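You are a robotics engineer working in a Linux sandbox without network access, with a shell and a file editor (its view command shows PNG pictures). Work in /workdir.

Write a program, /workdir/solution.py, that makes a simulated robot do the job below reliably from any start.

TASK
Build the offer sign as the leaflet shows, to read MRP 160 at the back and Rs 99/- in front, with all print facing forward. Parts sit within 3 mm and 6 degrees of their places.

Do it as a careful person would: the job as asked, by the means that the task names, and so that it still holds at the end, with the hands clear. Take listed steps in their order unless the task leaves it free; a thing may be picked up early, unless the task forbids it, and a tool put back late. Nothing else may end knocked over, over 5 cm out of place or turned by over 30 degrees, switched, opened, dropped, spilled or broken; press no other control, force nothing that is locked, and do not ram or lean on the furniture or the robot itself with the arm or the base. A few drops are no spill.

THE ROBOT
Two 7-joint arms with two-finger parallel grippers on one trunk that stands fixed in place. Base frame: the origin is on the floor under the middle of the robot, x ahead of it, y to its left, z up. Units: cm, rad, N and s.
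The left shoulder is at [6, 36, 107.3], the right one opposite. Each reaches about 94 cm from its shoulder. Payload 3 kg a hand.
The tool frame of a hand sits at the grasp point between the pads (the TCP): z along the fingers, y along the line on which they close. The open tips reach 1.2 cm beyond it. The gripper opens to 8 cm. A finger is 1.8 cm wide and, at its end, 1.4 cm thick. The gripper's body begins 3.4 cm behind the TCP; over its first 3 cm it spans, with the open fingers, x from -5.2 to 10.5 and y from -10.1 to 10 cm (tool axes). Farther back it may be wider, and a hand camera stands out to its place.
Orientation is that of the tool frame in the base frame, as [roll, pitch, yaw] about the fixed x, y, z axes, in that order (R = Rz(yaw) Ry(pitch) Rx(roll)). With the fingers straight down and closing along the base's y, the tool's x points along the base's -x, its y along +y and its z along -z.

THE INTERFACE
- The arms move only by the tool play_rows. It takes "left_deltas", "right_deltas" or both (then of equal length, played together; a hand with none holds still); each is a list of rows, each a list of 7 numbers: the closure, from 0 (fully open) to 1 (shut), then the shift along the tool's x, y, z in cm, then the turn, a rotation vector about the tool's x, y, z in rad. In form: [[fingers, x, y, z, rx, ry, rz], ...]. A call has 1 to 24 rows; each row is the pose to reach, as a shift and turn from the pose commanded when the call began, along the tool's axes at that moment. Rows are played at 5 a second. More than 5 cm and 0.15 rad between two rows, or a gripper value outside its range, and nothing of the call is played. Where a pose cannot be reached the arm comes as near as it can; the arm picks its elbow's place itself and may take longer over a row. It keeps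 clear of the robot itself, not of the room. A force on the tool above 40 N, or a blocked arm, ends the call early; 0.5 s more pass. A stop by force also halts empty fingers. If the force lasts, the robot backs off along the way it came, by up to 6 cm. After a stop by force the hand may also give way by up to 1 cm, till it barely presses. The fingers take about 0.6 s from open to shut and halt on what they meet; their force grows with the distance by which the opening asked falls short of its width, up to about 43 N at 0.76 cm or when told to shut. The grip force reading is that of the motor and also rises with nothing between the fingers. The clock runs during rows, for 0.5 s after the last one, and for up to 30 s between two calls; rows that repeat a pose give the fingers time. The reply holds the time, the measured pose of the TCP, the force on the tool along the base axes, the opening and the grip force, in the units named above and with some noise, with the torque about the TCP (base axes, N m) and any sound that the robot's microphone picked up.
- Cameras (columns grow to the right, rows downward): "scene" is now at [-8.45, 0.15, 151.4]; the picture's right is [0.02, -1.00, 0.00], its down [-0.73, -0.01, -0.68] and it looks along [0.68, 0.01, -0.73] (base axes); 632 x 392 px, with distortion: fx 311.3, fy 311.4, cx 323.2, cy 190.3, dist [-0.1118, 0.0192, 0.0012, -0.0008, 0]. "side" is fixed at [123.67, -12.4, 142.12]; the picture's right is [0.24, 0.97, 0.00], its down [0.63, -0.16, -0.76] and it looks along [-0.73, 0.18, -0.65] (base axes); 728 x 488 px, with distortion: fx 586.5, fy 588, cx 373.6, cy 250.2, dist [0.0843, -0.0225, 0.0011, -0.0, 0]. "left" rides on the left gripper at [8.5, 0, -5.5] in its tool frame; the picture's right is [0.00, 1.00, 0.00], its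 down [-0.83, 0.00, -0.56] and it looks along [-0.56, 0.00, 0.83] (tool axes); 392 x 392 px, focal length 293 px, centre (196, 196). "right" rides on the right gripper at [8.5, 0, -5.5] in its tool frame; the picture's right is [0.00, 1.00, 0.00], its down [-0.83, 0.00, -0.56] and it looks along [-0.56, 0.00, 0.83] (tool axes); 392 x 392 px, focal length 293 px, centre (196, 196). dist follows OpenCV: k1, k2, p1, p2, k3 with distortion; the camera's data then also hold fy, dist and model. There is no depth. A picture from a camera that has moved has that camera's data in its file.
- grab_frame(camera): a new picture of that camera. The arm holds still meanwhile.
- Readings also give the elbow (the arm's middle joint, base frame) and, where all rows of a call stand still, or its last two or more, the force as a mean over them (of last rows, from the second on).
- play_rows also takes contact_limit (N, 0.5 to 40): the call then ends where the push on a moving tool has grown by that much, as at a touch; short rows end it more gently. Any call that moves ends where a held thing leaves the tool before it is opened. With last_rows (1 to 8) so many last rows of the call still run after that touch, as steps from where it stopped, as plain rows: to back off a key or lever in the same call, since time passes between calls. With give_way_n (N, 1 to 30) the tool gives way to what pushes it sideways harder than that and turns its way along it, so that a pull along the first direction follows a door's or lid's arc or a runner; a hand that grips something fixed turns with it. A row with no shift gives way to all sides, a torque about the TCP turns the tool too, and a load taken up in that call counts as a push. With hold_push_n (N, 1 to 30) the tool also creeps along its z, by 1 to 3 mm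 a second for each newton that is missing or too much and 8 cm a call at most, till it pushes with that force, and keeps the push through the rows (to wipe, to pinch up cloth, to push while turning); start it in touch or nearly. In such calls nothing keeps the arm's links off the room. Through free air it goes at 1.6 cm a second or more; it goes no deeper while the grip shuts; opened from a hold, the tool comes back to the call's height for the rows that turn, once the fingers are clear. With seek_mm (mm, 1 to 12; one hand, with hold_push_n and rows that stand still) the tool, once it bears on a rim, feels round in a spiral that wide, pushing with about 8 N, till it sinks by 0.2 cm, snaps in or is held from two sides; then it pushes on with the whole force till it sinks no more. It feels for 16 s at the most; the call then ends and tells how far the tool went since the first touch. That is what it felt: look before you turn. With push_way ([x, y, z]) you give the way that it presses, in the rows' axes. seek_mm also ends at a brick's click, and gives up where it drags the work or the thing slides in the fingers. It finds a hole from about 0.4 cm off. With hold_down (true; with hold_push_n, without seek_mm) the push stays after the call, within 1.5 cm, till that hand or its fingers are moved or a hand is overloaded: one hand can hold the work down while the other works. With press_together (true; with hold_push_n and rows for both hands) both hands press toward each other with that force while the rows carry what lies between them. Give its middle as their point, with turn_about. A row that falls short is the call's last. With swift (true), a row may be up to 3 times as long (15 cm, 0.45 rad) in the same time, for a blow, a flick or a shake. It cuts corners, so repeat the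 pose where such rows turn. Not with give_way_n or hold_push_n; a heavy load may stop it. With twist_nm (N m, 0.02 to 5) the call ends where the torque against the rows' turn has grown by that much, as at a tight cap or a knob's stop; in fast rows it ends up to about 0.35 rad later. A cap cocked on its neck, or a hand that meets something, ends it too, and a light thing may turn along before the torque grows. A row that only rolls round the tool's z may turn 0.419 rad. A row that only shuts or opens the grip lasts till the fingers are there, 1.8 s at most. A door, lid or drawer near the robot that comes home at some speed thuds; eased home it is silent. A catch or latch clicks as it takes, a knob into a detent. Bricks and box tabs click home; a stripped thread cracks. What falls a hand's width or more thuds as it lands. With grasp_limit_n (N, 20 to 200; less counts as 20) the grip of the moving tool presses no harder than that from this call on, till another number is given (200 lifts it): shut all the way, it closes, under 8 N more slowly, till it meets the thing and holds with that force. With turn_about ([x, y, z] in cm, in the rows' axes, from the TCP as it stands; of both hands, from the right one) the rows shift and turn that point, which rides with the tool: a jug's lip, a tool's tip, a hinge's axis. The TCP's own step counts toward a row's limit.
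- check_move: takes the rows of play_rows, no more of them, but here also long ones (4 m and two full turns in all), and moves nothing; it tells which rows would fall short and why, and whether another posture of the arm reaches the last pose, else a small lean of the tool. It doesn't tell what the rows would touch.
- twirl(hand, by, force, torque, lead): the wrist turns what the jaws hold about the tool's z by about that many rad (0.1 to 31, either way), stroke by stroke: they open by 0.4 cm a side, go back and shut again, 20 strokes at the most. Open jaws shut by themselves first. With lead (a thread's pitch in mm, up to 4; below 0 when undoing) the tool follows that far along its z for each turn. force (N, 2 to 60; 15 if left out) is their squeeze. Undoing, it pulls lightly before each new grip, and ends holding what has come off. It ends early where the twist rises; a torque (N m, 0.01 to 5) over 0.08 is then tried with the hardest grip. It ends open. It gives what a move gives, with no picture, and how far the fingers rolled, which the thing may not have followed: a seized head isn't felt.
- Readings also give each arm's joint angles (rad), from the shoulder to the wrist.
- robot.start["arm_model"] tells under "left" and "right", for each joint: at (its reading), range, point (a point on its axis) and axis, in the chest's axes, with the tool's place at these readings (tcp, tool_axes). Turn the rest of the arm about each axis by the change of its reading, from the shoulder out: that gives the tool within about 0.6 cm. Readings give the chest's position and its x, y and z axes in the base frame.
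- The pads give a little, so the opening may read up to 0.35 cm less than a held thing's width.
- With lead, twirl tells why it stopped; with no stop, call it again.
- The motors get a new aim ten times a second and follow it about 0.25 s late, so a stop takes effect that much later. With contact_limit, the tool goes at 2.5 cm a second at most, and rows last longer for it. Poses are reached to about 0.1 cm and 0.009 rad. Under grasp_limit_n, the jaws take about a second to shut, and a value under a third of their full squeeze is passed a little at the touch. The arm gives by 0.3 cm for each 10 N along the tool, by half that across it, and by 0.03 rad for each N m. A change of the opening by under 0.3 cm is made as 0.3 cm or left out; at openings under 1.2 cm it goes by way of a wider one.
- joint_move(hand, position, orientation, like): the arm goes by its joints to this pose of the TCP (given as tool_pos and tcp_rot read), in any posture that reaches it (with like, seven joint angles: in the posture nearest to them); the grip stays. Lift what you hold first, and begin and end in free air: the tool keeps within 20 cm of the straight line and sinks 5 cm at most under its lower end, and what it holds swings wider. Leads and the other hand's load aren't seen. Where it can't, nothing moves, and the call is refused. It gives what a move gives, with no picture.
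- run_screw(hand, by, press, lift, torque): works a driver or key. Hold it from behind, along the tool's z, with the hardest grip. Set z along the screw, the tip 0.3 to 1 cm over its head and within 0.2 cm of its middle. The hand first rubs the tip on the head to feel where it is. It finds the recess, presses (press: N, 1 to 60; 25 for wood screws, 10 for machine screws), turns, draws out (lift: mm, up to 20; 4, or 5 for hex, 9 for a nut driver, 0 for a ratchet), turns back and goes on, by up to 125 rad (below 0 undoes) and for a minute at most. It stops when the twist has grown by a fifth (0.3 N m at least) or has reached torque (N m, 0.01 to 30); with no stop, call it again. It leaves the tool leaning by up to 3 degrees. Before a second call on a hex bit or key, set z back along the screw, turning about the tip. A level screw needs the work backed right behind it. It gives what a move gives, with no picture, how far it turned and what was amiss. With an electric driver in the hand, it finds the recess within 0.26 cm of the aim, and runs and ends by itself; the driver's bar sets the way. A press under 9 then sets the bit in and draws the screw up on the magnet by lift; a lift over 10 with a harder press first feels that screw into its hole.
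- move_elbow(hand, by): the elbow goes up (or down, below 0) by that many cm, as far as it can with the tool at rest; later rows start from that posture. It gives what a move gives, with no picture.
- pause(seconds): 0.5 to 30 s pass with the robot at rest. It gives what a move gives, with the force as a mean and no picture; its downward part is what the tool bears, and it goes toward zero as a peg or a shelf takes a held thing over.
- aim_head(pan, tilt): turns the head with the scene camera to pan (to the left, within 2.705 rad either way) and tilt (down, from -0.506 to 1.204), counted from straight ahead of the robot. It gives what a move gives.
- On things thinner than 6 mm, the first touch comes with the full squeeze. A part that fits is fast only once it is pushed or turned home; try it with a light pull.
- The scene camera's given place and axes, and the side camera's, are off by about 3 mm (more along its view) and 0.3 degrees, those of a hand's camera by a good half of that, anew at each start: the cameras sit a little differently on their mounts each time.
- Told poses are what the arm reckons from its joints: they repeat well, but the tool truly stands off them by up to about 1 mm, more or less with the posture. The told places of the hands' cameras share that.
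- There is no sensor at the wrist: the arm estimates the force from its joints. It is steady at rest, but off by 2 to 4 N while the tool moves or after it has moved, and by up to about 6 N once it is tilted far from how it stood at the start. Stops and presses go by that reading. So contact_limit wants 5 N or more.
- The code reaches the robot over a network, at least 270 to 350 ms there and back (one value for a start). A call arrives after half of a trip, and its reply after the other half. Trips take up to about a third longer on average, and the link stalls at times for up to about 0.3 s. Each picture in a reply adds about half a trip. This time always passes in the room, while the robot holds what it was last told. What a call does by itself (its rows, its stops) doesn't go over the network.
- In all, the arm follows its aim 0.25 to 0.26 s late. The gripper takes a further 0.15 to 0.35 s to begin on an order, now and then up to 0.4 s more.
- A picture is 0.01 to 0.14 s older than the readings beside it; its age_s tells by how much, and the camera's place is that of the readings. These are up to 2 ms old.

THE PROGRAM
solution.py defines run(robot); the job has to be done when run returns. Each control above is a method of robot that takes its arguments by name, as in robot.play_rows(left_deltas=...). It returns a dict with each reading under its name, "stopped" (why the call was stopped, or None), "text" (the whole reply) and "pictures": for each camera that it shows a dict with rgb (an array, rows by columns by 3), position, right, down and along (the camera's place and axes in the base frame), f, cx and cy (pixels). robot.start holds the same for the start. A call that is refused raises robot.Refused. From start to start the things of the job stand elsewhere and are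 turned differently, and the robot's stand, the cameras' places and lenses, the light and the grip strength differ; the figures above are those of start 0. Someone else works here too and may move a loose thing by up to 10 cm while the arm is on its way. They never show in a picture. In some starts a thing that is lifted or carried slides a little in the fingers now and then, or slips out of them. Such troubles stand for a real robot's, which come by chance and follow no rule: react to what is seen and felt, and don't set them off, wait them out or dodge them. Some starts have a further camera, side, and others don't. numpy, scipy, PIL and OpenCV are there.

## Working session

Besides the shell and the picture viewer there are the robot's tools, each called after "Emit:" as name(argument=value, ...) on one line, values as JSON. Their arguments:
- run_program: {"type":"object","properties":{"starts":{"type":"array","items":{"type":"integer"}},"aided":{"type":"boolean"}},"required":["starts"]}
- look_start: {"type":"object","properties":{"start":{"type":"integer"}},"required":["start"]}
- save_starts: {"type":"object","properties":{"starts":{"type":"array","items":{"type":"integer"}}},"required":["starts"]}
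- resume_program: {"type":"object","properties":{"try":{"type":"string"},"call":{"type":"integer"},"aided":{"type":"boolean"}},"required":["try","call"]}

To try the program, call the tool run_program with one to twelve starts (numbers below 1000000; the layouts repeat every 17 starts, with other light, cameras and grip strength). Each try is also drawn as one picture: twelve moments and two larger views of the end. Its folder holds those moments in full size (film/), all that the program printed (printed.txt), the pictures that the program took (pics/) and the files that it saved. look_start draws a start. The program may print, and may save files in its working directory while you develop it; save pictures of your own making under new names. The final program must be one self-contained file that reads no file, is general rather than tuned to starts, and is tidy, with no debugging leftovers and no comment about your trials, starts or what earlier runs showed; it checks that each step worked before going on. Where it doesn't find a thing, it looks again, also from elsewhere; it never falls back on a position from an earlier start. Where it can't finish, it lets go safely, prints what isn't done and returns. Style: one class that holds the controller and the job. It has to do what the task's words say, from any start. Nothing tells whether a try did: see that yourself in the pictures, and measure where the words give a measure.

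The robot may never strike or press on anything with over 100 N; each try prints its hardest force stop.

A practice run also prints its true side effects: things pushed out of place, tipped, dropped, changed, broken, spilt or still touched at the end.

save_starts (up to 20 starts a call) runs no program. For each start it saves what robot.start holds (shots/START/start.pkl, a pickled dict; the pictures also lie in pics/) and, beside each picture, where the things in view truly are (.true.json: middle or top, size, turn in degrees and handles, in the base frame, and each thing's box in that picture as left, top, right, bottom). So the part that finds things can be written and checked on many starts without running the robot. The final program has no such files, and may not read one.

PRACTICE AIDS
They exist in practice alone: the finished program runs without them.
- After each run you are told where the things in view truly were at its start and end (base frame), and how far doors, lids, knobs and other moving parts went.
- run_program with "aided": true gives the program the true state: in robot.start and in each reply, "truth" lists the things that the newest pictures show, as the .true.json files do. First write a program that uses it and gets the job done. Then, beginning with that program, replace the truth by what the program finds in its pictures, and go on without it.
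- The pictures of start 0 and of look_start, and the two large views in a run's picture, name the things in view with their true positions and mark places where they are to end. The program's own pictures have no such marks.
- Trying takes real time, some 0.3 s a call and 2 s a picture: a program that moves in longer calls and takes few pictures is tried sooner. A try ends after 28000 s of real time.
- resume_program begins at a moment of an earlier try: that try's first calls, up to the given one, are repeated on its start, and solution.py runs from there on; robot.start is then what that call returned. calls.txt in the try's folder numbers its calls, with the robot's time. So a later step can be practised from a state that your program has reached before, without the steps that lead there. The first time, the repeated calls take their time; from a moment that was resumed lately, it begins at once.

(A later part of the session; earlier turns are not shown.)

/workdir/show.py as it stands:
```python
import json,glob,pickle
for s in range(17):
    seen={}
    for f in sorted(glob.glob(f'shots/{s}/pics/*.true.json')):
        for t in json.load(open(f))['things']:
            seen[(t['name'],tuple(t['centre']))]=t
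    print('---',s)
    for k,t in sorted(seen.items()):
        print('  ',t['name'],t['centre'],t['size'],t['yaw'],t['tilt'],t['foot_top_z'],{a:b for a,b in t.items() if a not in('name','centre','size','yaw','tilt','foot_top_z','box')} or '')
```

Emit:
look_start(start=1)

```text
t: 0.0
left_tool_pos: [54.04, 28.36, 105.83]
left_tcp_rot: [3.142, 0.0, 3.141]
left_wrist_force: [0.0, 0.0, 0.0]
left_wrist_torque: [0.0, 0.0, 0.0]
left_opening: 8.0
left_grasp_force: 0.1
left_joint angles: [0.094, -0.168, 0.061, 2.293, 0.012, 1.014, 0.148]
left_elbow: [8.8, 35.2, 139.81]
right_tool_pos: [46.96, -23.74, 99.68]
right_tcp_rot: [3.141, 0.002, -3.14]
right_wrist_force: [0.0, 0.0, 0.0]
right_wrist_torque: [0.0, 0.0, 0.0]
right_opening: 8.0
right_grasp_force: 0.0
right_joint angles: [0.136, -0.262, 0.155, 2.564, 0.054, 0.838, 0.25]
right_elbow: [5.51, -34.79, 139.88]
chest position: [0.02, 0.01, 107.3]
chest axes: [[1.0, 0.0, 0.0], [0.0, 1.0, 0.0], [0.0, 0.0, 1.0]]
head pan, tilt: [-0.126, 0.939]
pictures: runs/002_start1/pics/000_scene.png, runs/002_start1/pics/000_right.png, runs/002_start1/pics/000_left.png, runs/002_start1/pics/000_side.png
```

```bash
cd /workdir; cat > up.py <<'E'
import sys,cv2
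src,dst,k=sys.argv[1],sys.argv[2],float(sys.argv[3])
im=cv2.imread(src)
if len(sys.argv)>4:
    x0,y0,x1,y1=map(int,sys.argv[4:8]); im=im[y0:y1,x0:x1]
cv2.imwrite(dst,cv2.resize(im,None,fx=k,fy=k,interpolation=cv2.INTER_CUBIC))
E
mkdir -p v; python3 up.py shots/0/pics/000_side.png v/a.png 3 230 60 728 488; python3 up.py shots/0/pics/000_left.png v/b.png 3; python3 up.py shots/0/pics/000_scene.png v/c.png 4 130 80 400 280; python3 up.py shots/0/pics/000_right.png v/d.png 3
```

```text
(no output)
```

View /workdir/v/a.png

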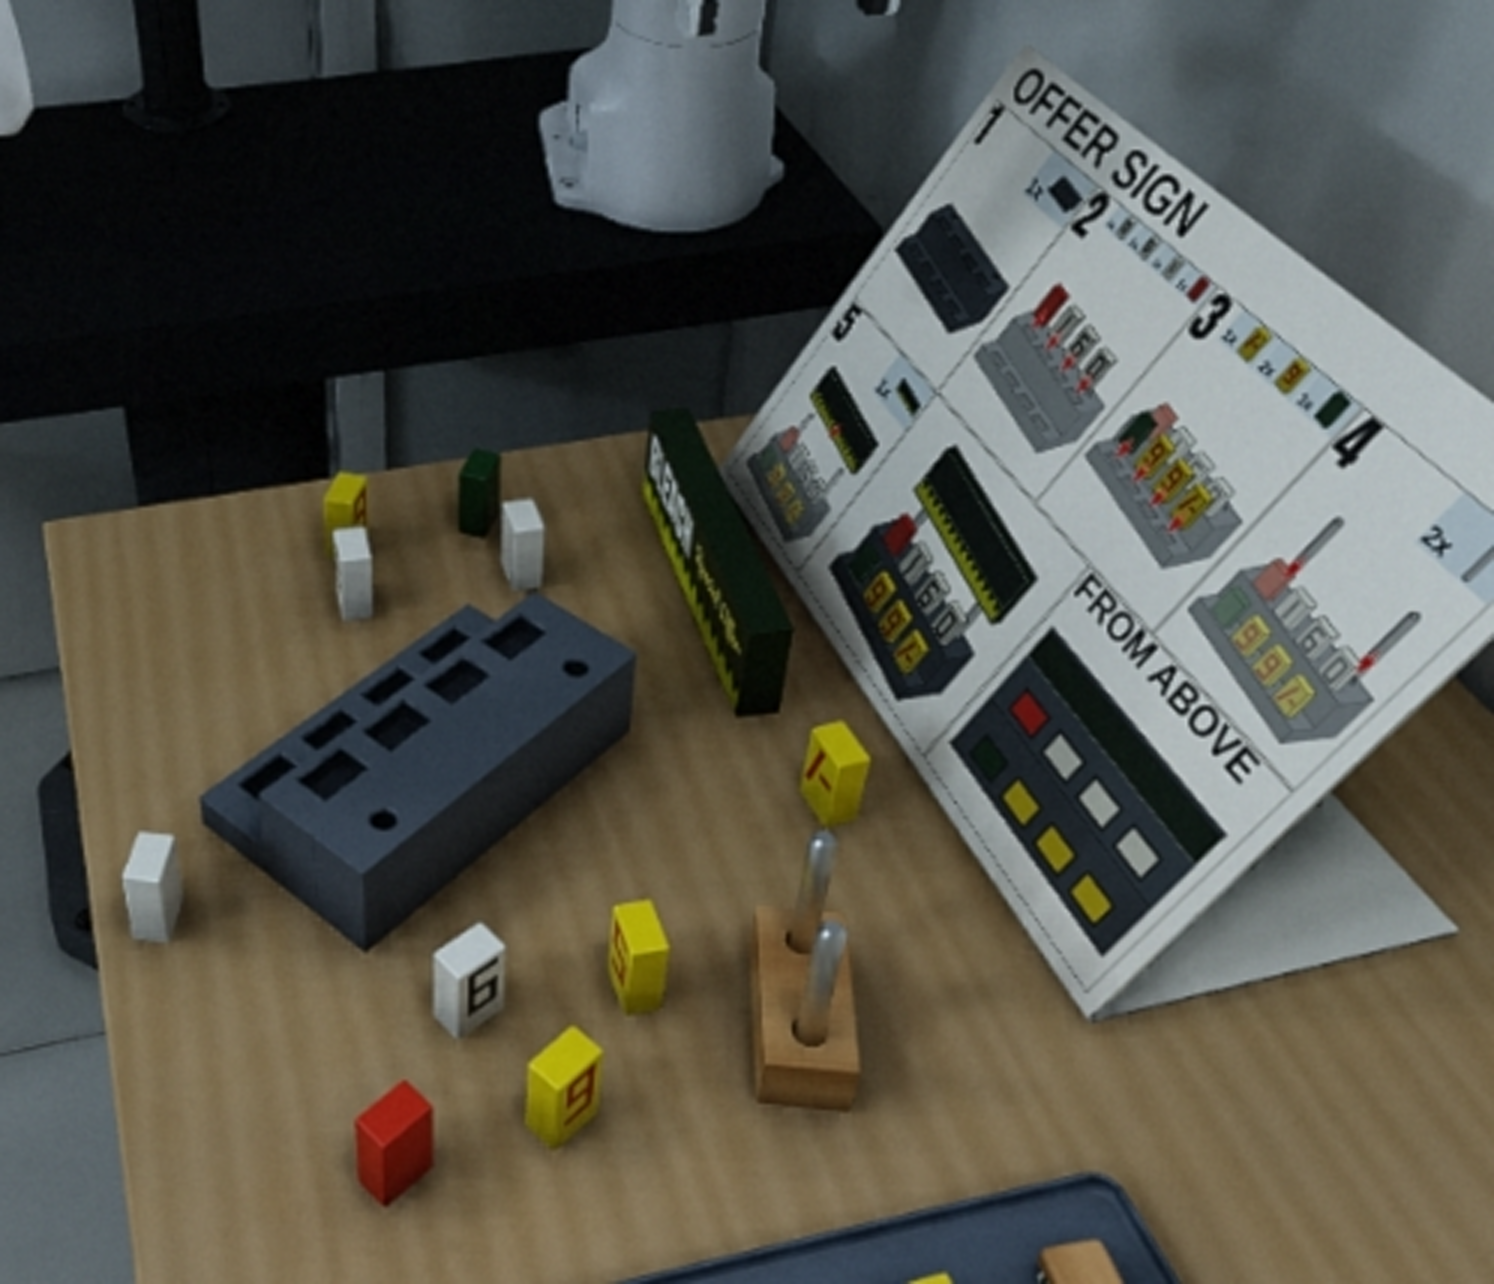

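View /workdir/v/b.png

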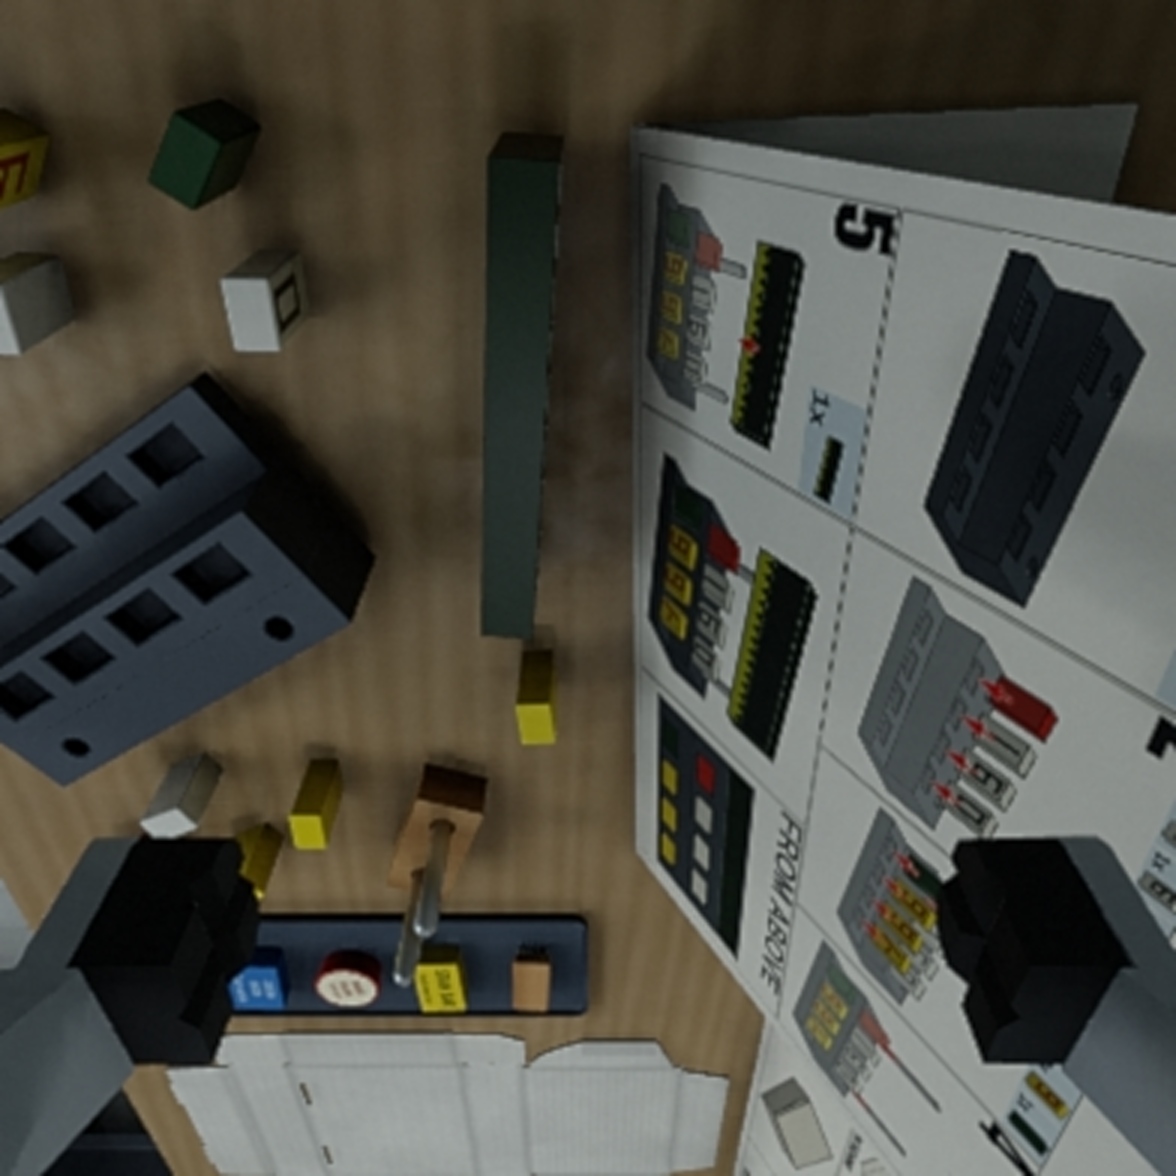

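View /workdir/v/c.png

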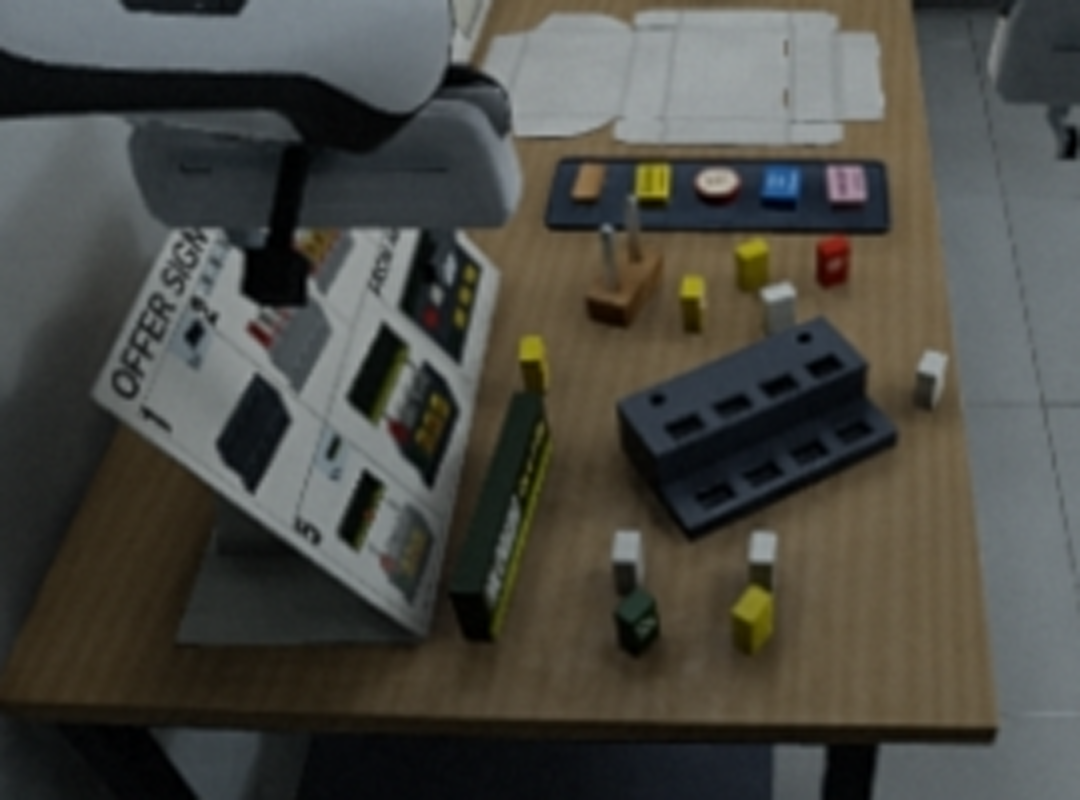

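View /workdir/runs/002_start1/pics/000_side.png

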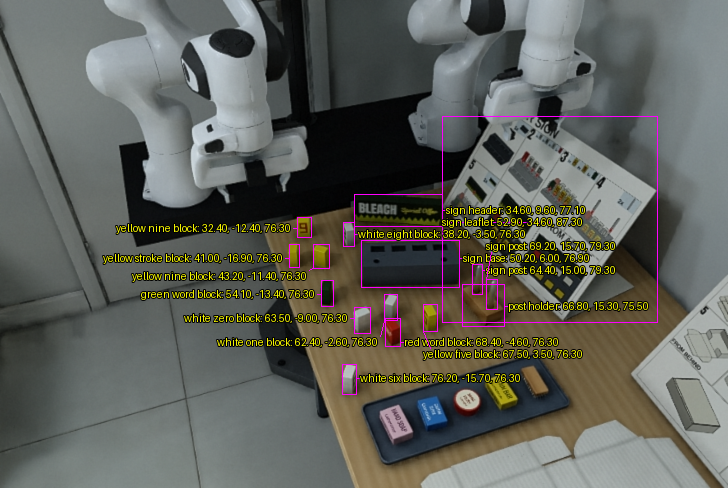

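```bash
cd /workdir; cat > mont.py <<'E'
import sys,cv2,numpy as np
def mont(ims,cols):
    h=max(i.shape[0] for i in ims);w=max(i.shape[1] for i in ims)
    rows=(len(ims)+cols-1)//cols
    o=np.zeros((rows*h,cols*w,3),np.uint8)
    for k,i in enumerate(ims):
        o[k//cols*h:k//cols*h+i.shape[0],k%cols*w:k%cols*w+i.shape[1]]=i
    return o
if __name__=='__main__':
    dst,cols,k=sys.argv[1],int(sys.argv[2]),float(sys.argv[3])
    ims=[]
    for f in sys.argv[4:]:
        i=cv2.imread(f)
        if i is None: continue
        i=cv2.resize(i,None,fx=k,fy=k,interpolation=cv2.INTER_CUBIC if k>1 else cv2.INTER_AREA)
        cv2.putText(i,f[-34:],(3,12),0,0.4,(0,255,255),1)
        ims.append(i)
    cv2.imwrite(dst,mont(ims,cols))
E
python3 mont.py v/a.png 3 1 $(for s in 1 2 3 4 5 6 7 8 9; do echo shots/$s/pics/000_scene.png; done); python3 mont.py v/b.png 3 1 $(for s in 10 11 12 13 14 15 16; do echo shots/$s/pics/000_scene.png; done);python3 mont.py v/c.png 2 1 $(for s in 8 11 12 15 ; do echo shots/$s/pics/000_side.png; done)
```

```text
(no output)
```

View /workdir/v/a.png

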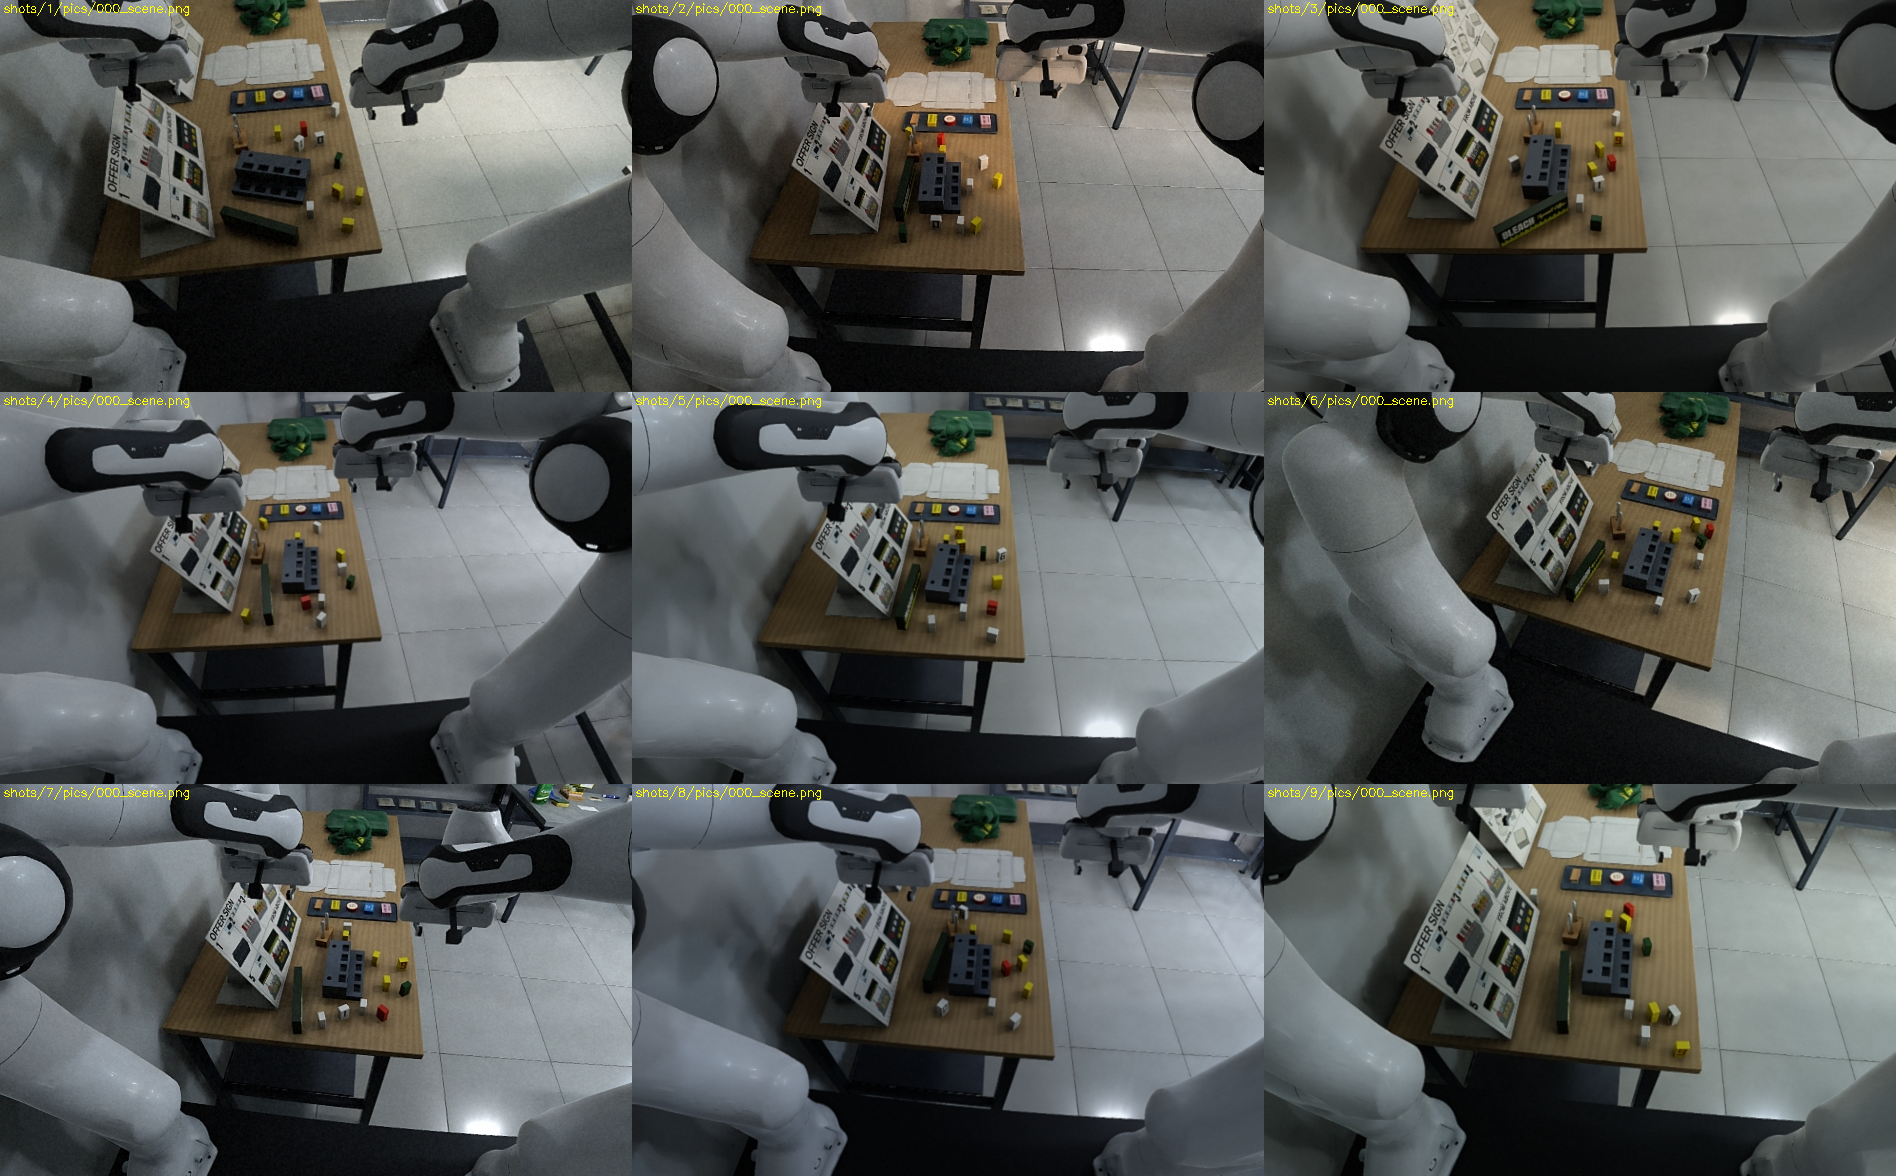

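View /workdir/v/b.png

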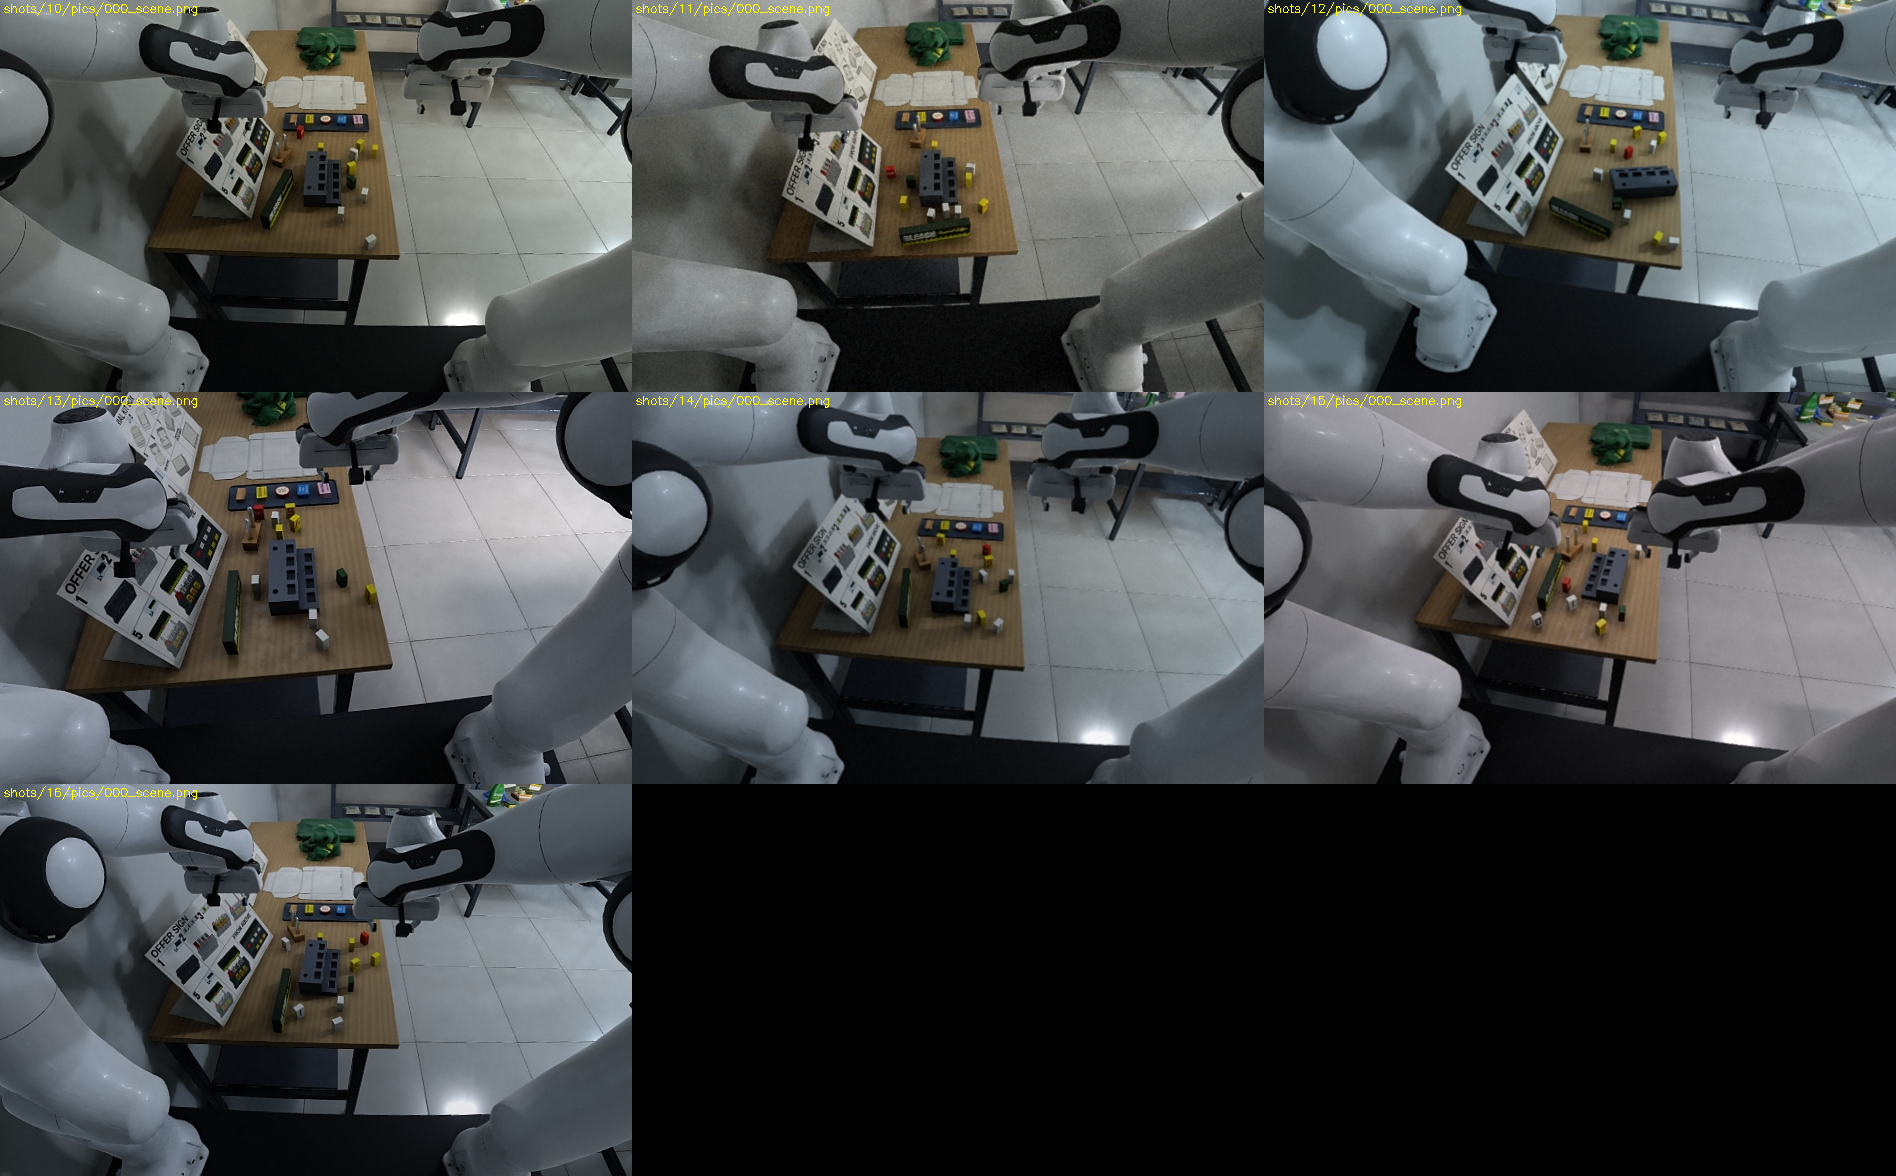

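View /workdir/v/c.png

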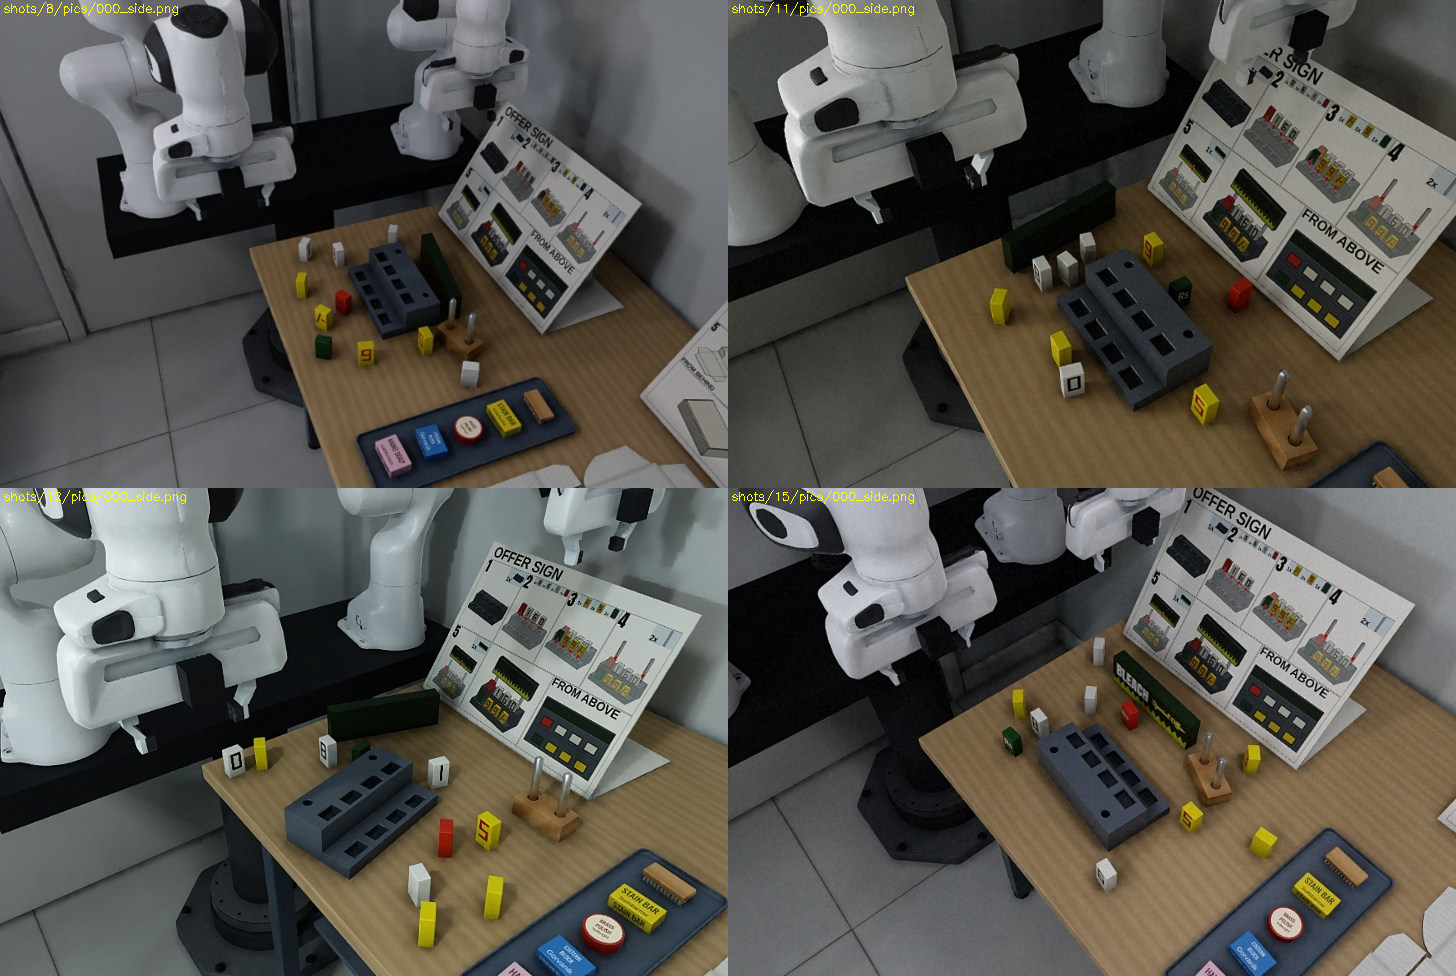

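```bash
cd /workdir; cat > solution.py <<'E'
import numpy as np, os, time
from scipy.spatial.transform import Rotation as Rot
def R_of(rpy): return Rot.from_euler('xyz',rpy).as_matrix()
def down(yaw,pitch=0.0,roll=0.0):
    # yaw: direction of tool x in base
    R=Rot.from_euler('z',yaw).as_matrix()@np.diag([1.,-1.,-1.])
    return R@Rot.from_euler('y',pitch).as_matrix()@Rot.from_euler('x',roll).as_matrix()
class A:
    def __init__(s,robot):
        s.r=robot; s.last=robot.start
        s.cmd={h:(np.array(robot.start[h+'_tool_pos']),R_of(robot.start[h+'_tcp_rot'])) for h in('left','right')}
        s.g={'left':0,'right':0}
    def go(s,h,p,R,g=None,step=4.5,**kw):
        p0,R0=s.cmd[h]
        if g is not None: s.g[h]=g
        d=R0.T@(np.array(p)-p0); rv=Rot.from_matrix(R0.T@R).as_rotvec()
        n=int(max(1,np.ceil(np.linalg.norm(d)/step),np.ceil(np.linalg.norm(rv)/0.14)))
        rows=[[s.g[h],*(d*k/n),*(rv*k/n)] for k in range(1,n+1)]
        t=time.time()
        s.last=s.r.play_rows(**{h+'_deltas':[[float(x) for x in r] for r in rows]},**kw)
        s.cmd[h]=(np.array(p,float),R)
        print('go',h,np.round(p,2),n,'->',s.last[h+'_tool_pos'],s.last[h+'_tcp_rot'],s.last['t'],s.last['stopped'],list(s.last.get('pictures',{})),round(time.time()-t,2))
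        return s.last
    def view(s,h,target,az,elev,dist):
        # camera looks at target along azimuth az, elevation elev (down), from dist
        pitch=-(np.pi/2-elev-np.arcsin(0.5624))
        R=down(az+np.pi,pitch)
        al=R@np.array([-0.5624,0,0.8269])
        cam=np.array(target)-al*dist
        s.go(h,cam-R@np.array([8.5,0,-5.5]),R)
        return s.r.grab_frame(camera=h)
def run(robot):
    print(os.getcwd(),os.listdir('.'),os.path.exists('/workdir/show.py'),dir(robot))
    a=A(robot)
    r=a.go('right',[50,-10,100],down(np.pi))
    print(r['text']); print(r.keys())
    r=robot.grab_frame(camera='right'); print(r['text']); print(r.keys()); print(r['truth'])
    print(robot.check_move(right_deltas=[[0,-20,0,0,0,0,0],[0,-50,0,0,0,0,0]]))
    B=[63.6,7.9,78]
    d=np.radians
    a.view('right',B,d(45),d(60),25)
    a.view('right',B,d(90),d(60),22)
    a.view('right',B,d(90),d(80),22)
    a.view('right',B,d(90),d(45),22)
    a.view('right',[66,35.6,87],d(90),d(35),40)
    a.view('right',[56,35.6,87],d(90),d(35),28)
    a.view('right',[74,35.6,87],d(90),d(35),28)
    a.view('right',B,d(45),d(60),25)
    a.view('right',B,d(0),d(60),22)
    a.view('right',B,d(0),d(45),25)
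    robot.grab_frame(camera='side'); robot.grab_frame(camera='scene')
E
```

```text
(no output)
```

Emit:
run_program(starts=[2], aided=true)

```text
start 2: the program ran to its end; ended at 30 s after 25 calls; force stops 1, the hardest at 62 N; side effects: none; picture: runs/003_start2/film.png
truly, at the start (base frame, cm): sign base middle [63.6, 7.9, 76.9], turned 1.0 degrees; red word block middle [84.2, 9.5, 76.3], turned 166.0 degrees; white one block middle [62.5, -0.8, 76.3], turned 178.0 degrees; white six block middle [73.4, -4.8, 76.3], turned 122.0 degrees; white zero block middle [48.6, 8.2, 76.3], turned -89.0 degrees; green word block middle [44.6, 16.7, 76.3], turned -177.0 degrees; yellow nine block middle [65.3, -9.1, 76.3], turned 151.0 degrees; yellow nine block middle [48.1, -2.7, 76.3], turned 144.0 degrees; yellow stroke block middle [87.1, 20.6, 76.3], turned 56.0 degrees; sign post middle [76.8, 18.0, 79.3], turned -89.0 degrees; sign post middle [81.6, 18.1, 79.3], turned -89.0 degrees; sign header middle [60.3, 18.2, 77.1], turned -2.0 degrees; sign leaflet middle [66.1, 35.6, 87.3], turned 5.0 degrees; post holder middle [79.2, 18.1, 75.5], turned 91.0 degrees; yellow five block middle [77.5, 8.5, 76.3], turned -2.0 degrees; white eight block middle [48.2, 1.5, 76.3], turned -4.0 degrees
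truly, at the end (base frame, cm): sign base middle [63.6, 7.9, 76.9], turned 1.0 degrees; red word block middle [84.2, 9.5, 76.3], turned 166.0 degrees; white one block middle [62.5, -0.8, 76.3], turned 178.0 degrees; white six block middle [73.4, -4.8, 76.3], turned 122.0 degrees; white zero block middle [48.6, 8.2, 76.3], turned -89.0 degrees; green word block middle [44.6, 16.7, 76.3], turned -177.0 degrees; yellow nine block middle [65.3, -9.1, 76.3], turned 151.0 degrees; yellow nine block middle [48.1, -2.7, 76.3], turned 144.0 degrees; yellow stroke block middle [87.1, 20.6, 76.3], turned 56.0 degrees; sign post middle [76.8, 18.0, 79.3], turned -89.0 degrees; sign post middle [81.6, 18.1, 79.3], turned -89.0 degrees; sign header middle [60.3, 18.2, 77.1], turned -2.0 degrees; white eight block middle [48.2, 1.5, 76.3], turned -4.0 degrees; sign leaflet middle [66.1, 35.6, 87.3], turned 5.0 degrees; post holder middle [79.2, 18.1, 75.5], turned 91.0 degrees; yellow five block middle [77.5, 8.5, 76.3], turned -2.0 degrees
lock', 'centre': [65.3, -9.1, 76.3], 'size': [2.8, 1.8, 4.6], 'yaw': 151.0, 'tilt': 0, 'foot_top_z': [74.0, 78.6]}, {'name': 'yellow nine block', 'centre': [48.1, -2.7, 76.3], 'size': [2.8, 1.8, 4.6], 'yaw': 144.0, 'tilt': 0, 'foot_top_z': [74.0, 78.6]}, {'name': 'yellow stroke block', 'centre': [87.1, 20.6, 76.3], 'size': [2.8, 1.8, 4.6], 'yaw': 56.0, 'tilt': 0, 'foot_top_z': [74.0, 78.6]}, {'name': 'sign post', 'centre': [76.8, 18.0, 79.3], 'size': [1.2, 1.2, 9.5], 'yaw': -89.0, 'tilt': 0, 'foot_top_z': [74.6, 84.1]}, {'name': 'sign post', 'centre': [81.6, 18.1, 79.3], 'size': [1.2, 1.2, 9.5], 'yaw': -89.0, 'tilt': 0, 'foot_top_z': [74.6, 84.1]}, {'name': 'sign header', 'centre': [60.3, 18.2, 77.1], 'size': [20.0, 2.4, 6.2], 'yaw': -2.0, 'tilt':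 0, 'foot_top_z': [74.0, 80.2]}, {'name': 'sign leaflet', 'centre': [66.1, 35.6, 87.3], 'size': [42.0, 19.3, 26.5], 'yaw': 5.0, 'tilt': 0, 'foot_top_z': [74.0, 100.5]}, {'name': 'white eight block', 'centre': [48.2, 1.5, 76.3], 'size': [2.8, 1.8, 4.6], 'yaw': -4.0, 'tilt': 0, 'foot_top_z': [74.0, 78.6]}, {'name': 'post holder', 'centre': [79.2, 18.1, 75.5], 'size': [4.0, 8.4, 3.0], 'yaw': 91.0, 'tilt': 0, 'foot_top_z': [74.0, 77.0]}, {'name': 'yellow five block', 'centre': [77.5, 8.5, 76.3], 'size': [2.8, 1.8, 4.6], 'yaw': -2.0, 'tilt': 0, 'foot_top_z': [74.0, 78.6]}], 'pictures': {}}
go right [60.47  4.77 93.54] 6 -> [60.41, 4.78, 93.54] [-3.141, -0.076, -2.353] 4.5 None [] 1.08
go right [63.6   4.97 90.94] 6 -> [63.54, 4.96, 90.97] [3.136, -0.075, -1.569] 7.2 None [] 1.11
go right [63.6   9.58 91.16] 3 -> [63.57, 7.99, 91.07] [3.138, -0.299, -1.569] 9.2 None [] 0.83
go right [63.6   1.72 89.74] 5 -> [63.53, 0.45, 88.73] [-3.14, 0.309, -1.569] 12.5 None [] 1.4
go right [ 66.    12.73 107.82] 5 -> [66.05, 9.06, 108.0] [3.142, 0.485, -1.572] 15.7 None [] 1.26
go right [ 56.    22.56 100.93] 4 -> [55.99, 19.57, 102.39] [-3.141, 0.484, -1.574] 18.0 None [] 0.91
go right [ 74.    22.56 100.93] 5 -> [61.56, 20.46, 102.31] [-3.098, 0.485, -1.512] 20.1 stopped in row 4 (left hand): the force on the tool passed its limit at 62 N (the readings are from after the stop) (hand on the other arm); the commanded pose is now the measured one [] 0.97
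go right [60.47  4.77 93.54] 7 -> [48.73, 3.16, 92.57] [3.074, 0.034, -2.319] 23.1 None [] 1.3
go right [60.67  7.9  90.94] 6 -> [48.83, 6.64, 90.4] [3.013, -0.045, -3.1] 25.8 None [] 1.11
go right [55.3   7.9  91.87] 2 -> [43.41, 6.37, 91.18] [3.012, 0.215, -3.131] 27.8 None [] 0.76
```

```bash
cd /workdir/runs/003_start2; ls . pics film; cat calls.txt | cut -c1-220; cut -c1-600 printed.txt | head -70
```

```text
.:
calls.txt
film
film.png
pics
printed.txt
solution.py

film:
00_0s.png
01_7s.png
02_7s.png
03_12s.png
04_18s.png
05_18s.png
06_23s.png
07_23s.png
08_28s.png
09_29s.png
10_29s.png
11_30s.png

pics:
000_left.json
000_left.png
000_right.json
000_right.png
000_scene.json
000_scene.png
000_side.json
000_side.png
002_right.json
002_right.png
005_right.json
005_right.png
008_right.json
008_right.png
010_right.json
010_right.png
013_right.json
013_right.png
015_right.json
015_right.png
018_right.json
018_right.png
020_right.json
020_right.png
023_right.json
023_right.png
025_right.json
025_right.png
027_right.json
027_right.png
029_side.json
029_side.png
030_scene.json
030_scene.png
1 1.5 s play_rows
2 1.9 s grab_frame
3 2.4 s check_move
4 4.5 s play_rows
5 4.9 s grab_frame
6 7.2 s play_rows
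7 7.6 s grab_frame
8 9.2 s play_rows
9 9.7 s grab_frame
10 12.5 s play_rows
11 12.9 s grab_frame
12 15.7 s play_rows
13 16.1 s grab_frame
14 18.0 s play_rows
15 18.4 s grab_frame
16 20.1 s play_rows
17 20.4 s grab_frame
18 23.1 s play_rows
19 23.5 s grab_frame
20 25.8 s play_rows
21 26.2 s grab_frame
22 27.8 s play_rows
23 28.2 s grab_frame
24 28.8 s grab_frame
25 29.4 s grab_frame
/workdir/runs/003_start2 ['.link', 'solution.py', 'printed.txt', 'pics'] True ['Refused', '__class__', '__delattr__', '__dict__', '__dir__', '__doc__', '__eq__', '__firstlineno__', '__format__', '__ge__', '__getattr__', '__getattribute__', '__getstate__', '__gt__', '__hash__', '__init__', '__init_subclass__', '__le__', '__lt__', '__module__', '__ne__', '__new__', '__reduce__', '__reduce_ex__', '__repr__', '__setattr__', '__sizeof__', '__static_attributes__', '__str__', '__subclasshook__', '__weakref__', '_answer', '_n', 'start']
go right [ 50 -10 100] 4 -> [49.98, -10.03, 100.0] [3.142, 0.004, 3.14] 1.5 None [] 0.76
t: 1.5
left_tool_pos: [62.89, 29.85, 102.37]
left_tcp_rot: [3.14, 0.0, 3.141]
left_wrist_force: [0.0, -0.2, 0.2]
left_wrist_torque: [0.21, 0.31, 0.01]
left_opening: 8.0
left_grasp_force: 0.0
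left_joint angles: [0.094, 0.119, 0.014, 2.046, -0.003, 0.977, 0.11]
left_elbow: [17.91, 34.79, 137.71]
right_tool_pos: [49.98, -10.03, 100.0]
right_tcp_rot: [3.142, 0.004, 3.14]
right_wrist_force: [1.0, -1.1, 0.8]
right_wrist_torque: [0.26, 0.1, 0.06]
right_opening: 8.0
right_grasp_force: 0.0
right_joint angles: [0.368, -0.024, 0.166, 2.293, 0.002, 0.867, 0.534]
right_elbow: [12.41, -32.08, 139.12]
right joints allow a turn about the tool's z of: [1.396, -4.014]
chest position: [-0.01, -0.01, 107.31]
chest axes: [[1.0, 0.0, -0.0001], [0.0, 1.0, 0.0], [0.0001, 0.0, 1.0]]
head pan, tilt: [0.044, 0.824]
dict_keys(['stopped', 'text', 't', 'left_tool_pos', 'left_tcp_rot', 'left_wrist_force', 'left_wrist_torque', 'left_opening', 'left_grasp_force', 'left_joint angles', 'left_elbow', 'right_tool_pos', 'right_tcp_rot', 'right_wrist_force', 'right_wrist_torque', 'right_opening', 'right_grasp_force', 'right_joint angles', 'right_elbow', "right joints allow a turn about the tool's z of", 'chest position', 'chest axes', 'head pan, tilt', 'truth', 'pictures'])
taken
dict_keys(['stopped', 'text', 'taken', 'truth', 'pictures'])
[{'name': 'sign base', 'centre': [63.6, 7.9, 76.9], 'size': [20.0, 11.8, 5.8], 'yaw': 1.0, 'tilt': 0, 'foot_top_z': [74.0, 79.8]}, {'name': 'red word block', 'centre': [84.2, 9.5, 76.3], 'size': [2.8, 1.8, 4.6], 'yaw': 166.0, 'tilt': 0, 'foot_top_z': [74.0, 78.6]}, {'name': 'white one block', 'centre': [62.5, -0.8, 76.3], 'size': [2.8, 1.8, 4.6], 'yaw': 178.0, 'tilt': 0, 'foot_top_z': [74.0, 78.6]}, {'name': 'white six block', 'centre': [73.4, -4.8, 76.3], 'size': [2.8, 1.8, 4.6], 'yaw': 122.0, 'tilt': 0, 'foot_top_z': [74.0, 78.6]}, {'name': 'white zero block', 'centre': [48.6, 8.2, 76.3], 's
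{'stopped': None, 'text': 'right hand would fall short: row 2 (row 2: the arm is stretched; short by 18.9 cm and 0.0 rad; no clear posture reaches the last pose from here)', 'right hand would fall short': 'row 2 (row 2: the arm is stretched; short by 18.9 cm and 0.0 rad; no clear posture reaches the last pose from here)', 'truth': [{'name': 'sign base', 'centre': [63.6, 7.9, 76.9], 'size': [20.0, 11.8, 5.8], 'yaw': 1.0, 'tilt': 0, 'foot_top_z': [74.0, 79.8]}, {'name': 'red word block', 'centre': [84.2, 9.5, 76.3], 'size': [2.8, 1.8, 4.6], 'yaw': 166.0, 'tilt': 0, 'foot_top_z': [74.0, 78.6]}, {
go right [60.47  4.77 93.54] 6 -> [60.41, 4.78, 93.54] [-3.141, -0.076, -2.353] 4.5 None [] 1.08
go right [63.6   4.97 90.94] 6 -> [63.54, 4.96, 90.97] [3.136, -0.075, -1.569] 7.2 None [] 1.11
go right [63.6   9.58 91.16] 3 -> [63.57, 7.99, 91.07] [3.138, -0.299, -1.569] 9.2 None [] 0.83
go right [63.6   1.72 89.74] 5 -> [63.53, 0.45, 88.73] [-3.14, 0.309, -1.569] 12.5 None [] 1.4
go right [ 66.    12.73 107.82] 5 -> [66.05, 9.06, 108.0] [3.142, 0.485, -1.572] 15.7 None [] 1.26
go right [ 56.    22.56 100.93] 4 -> [55.99, 19.57, 102.39] [-3.141, 0.484, -1.574] 18.0 None [] 0.91
go right [ 74.    22.56 100.93] 5 -> [61.56, 20.46, 102.31] [-3.098, 0.485, -1.512] 20.1 stopped in row 4 (left hand): the force on the tool passed its limit at 62 N (the readings are from after the stop) (hand on the other arm); the commanded pose is now the measured one [] 0.97
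go right [60.47  4.77 93.54] 7 -> [48.73, 3.16, 92.57] [3.074, 0.034, -2.319] 23.1 None [] 1.3
go right [60.67  7.9  90.94] 6 -> [48.83, 6.64, 90.4] [3.013, -0.045, -3.1] 25.8 None [] 1.11
go right [55.3   7.9  91.87] 2 -> [43.41, 6.37, 91.18] [3.012, 0.215, -3.131] 27.8 None [] 0.76
```

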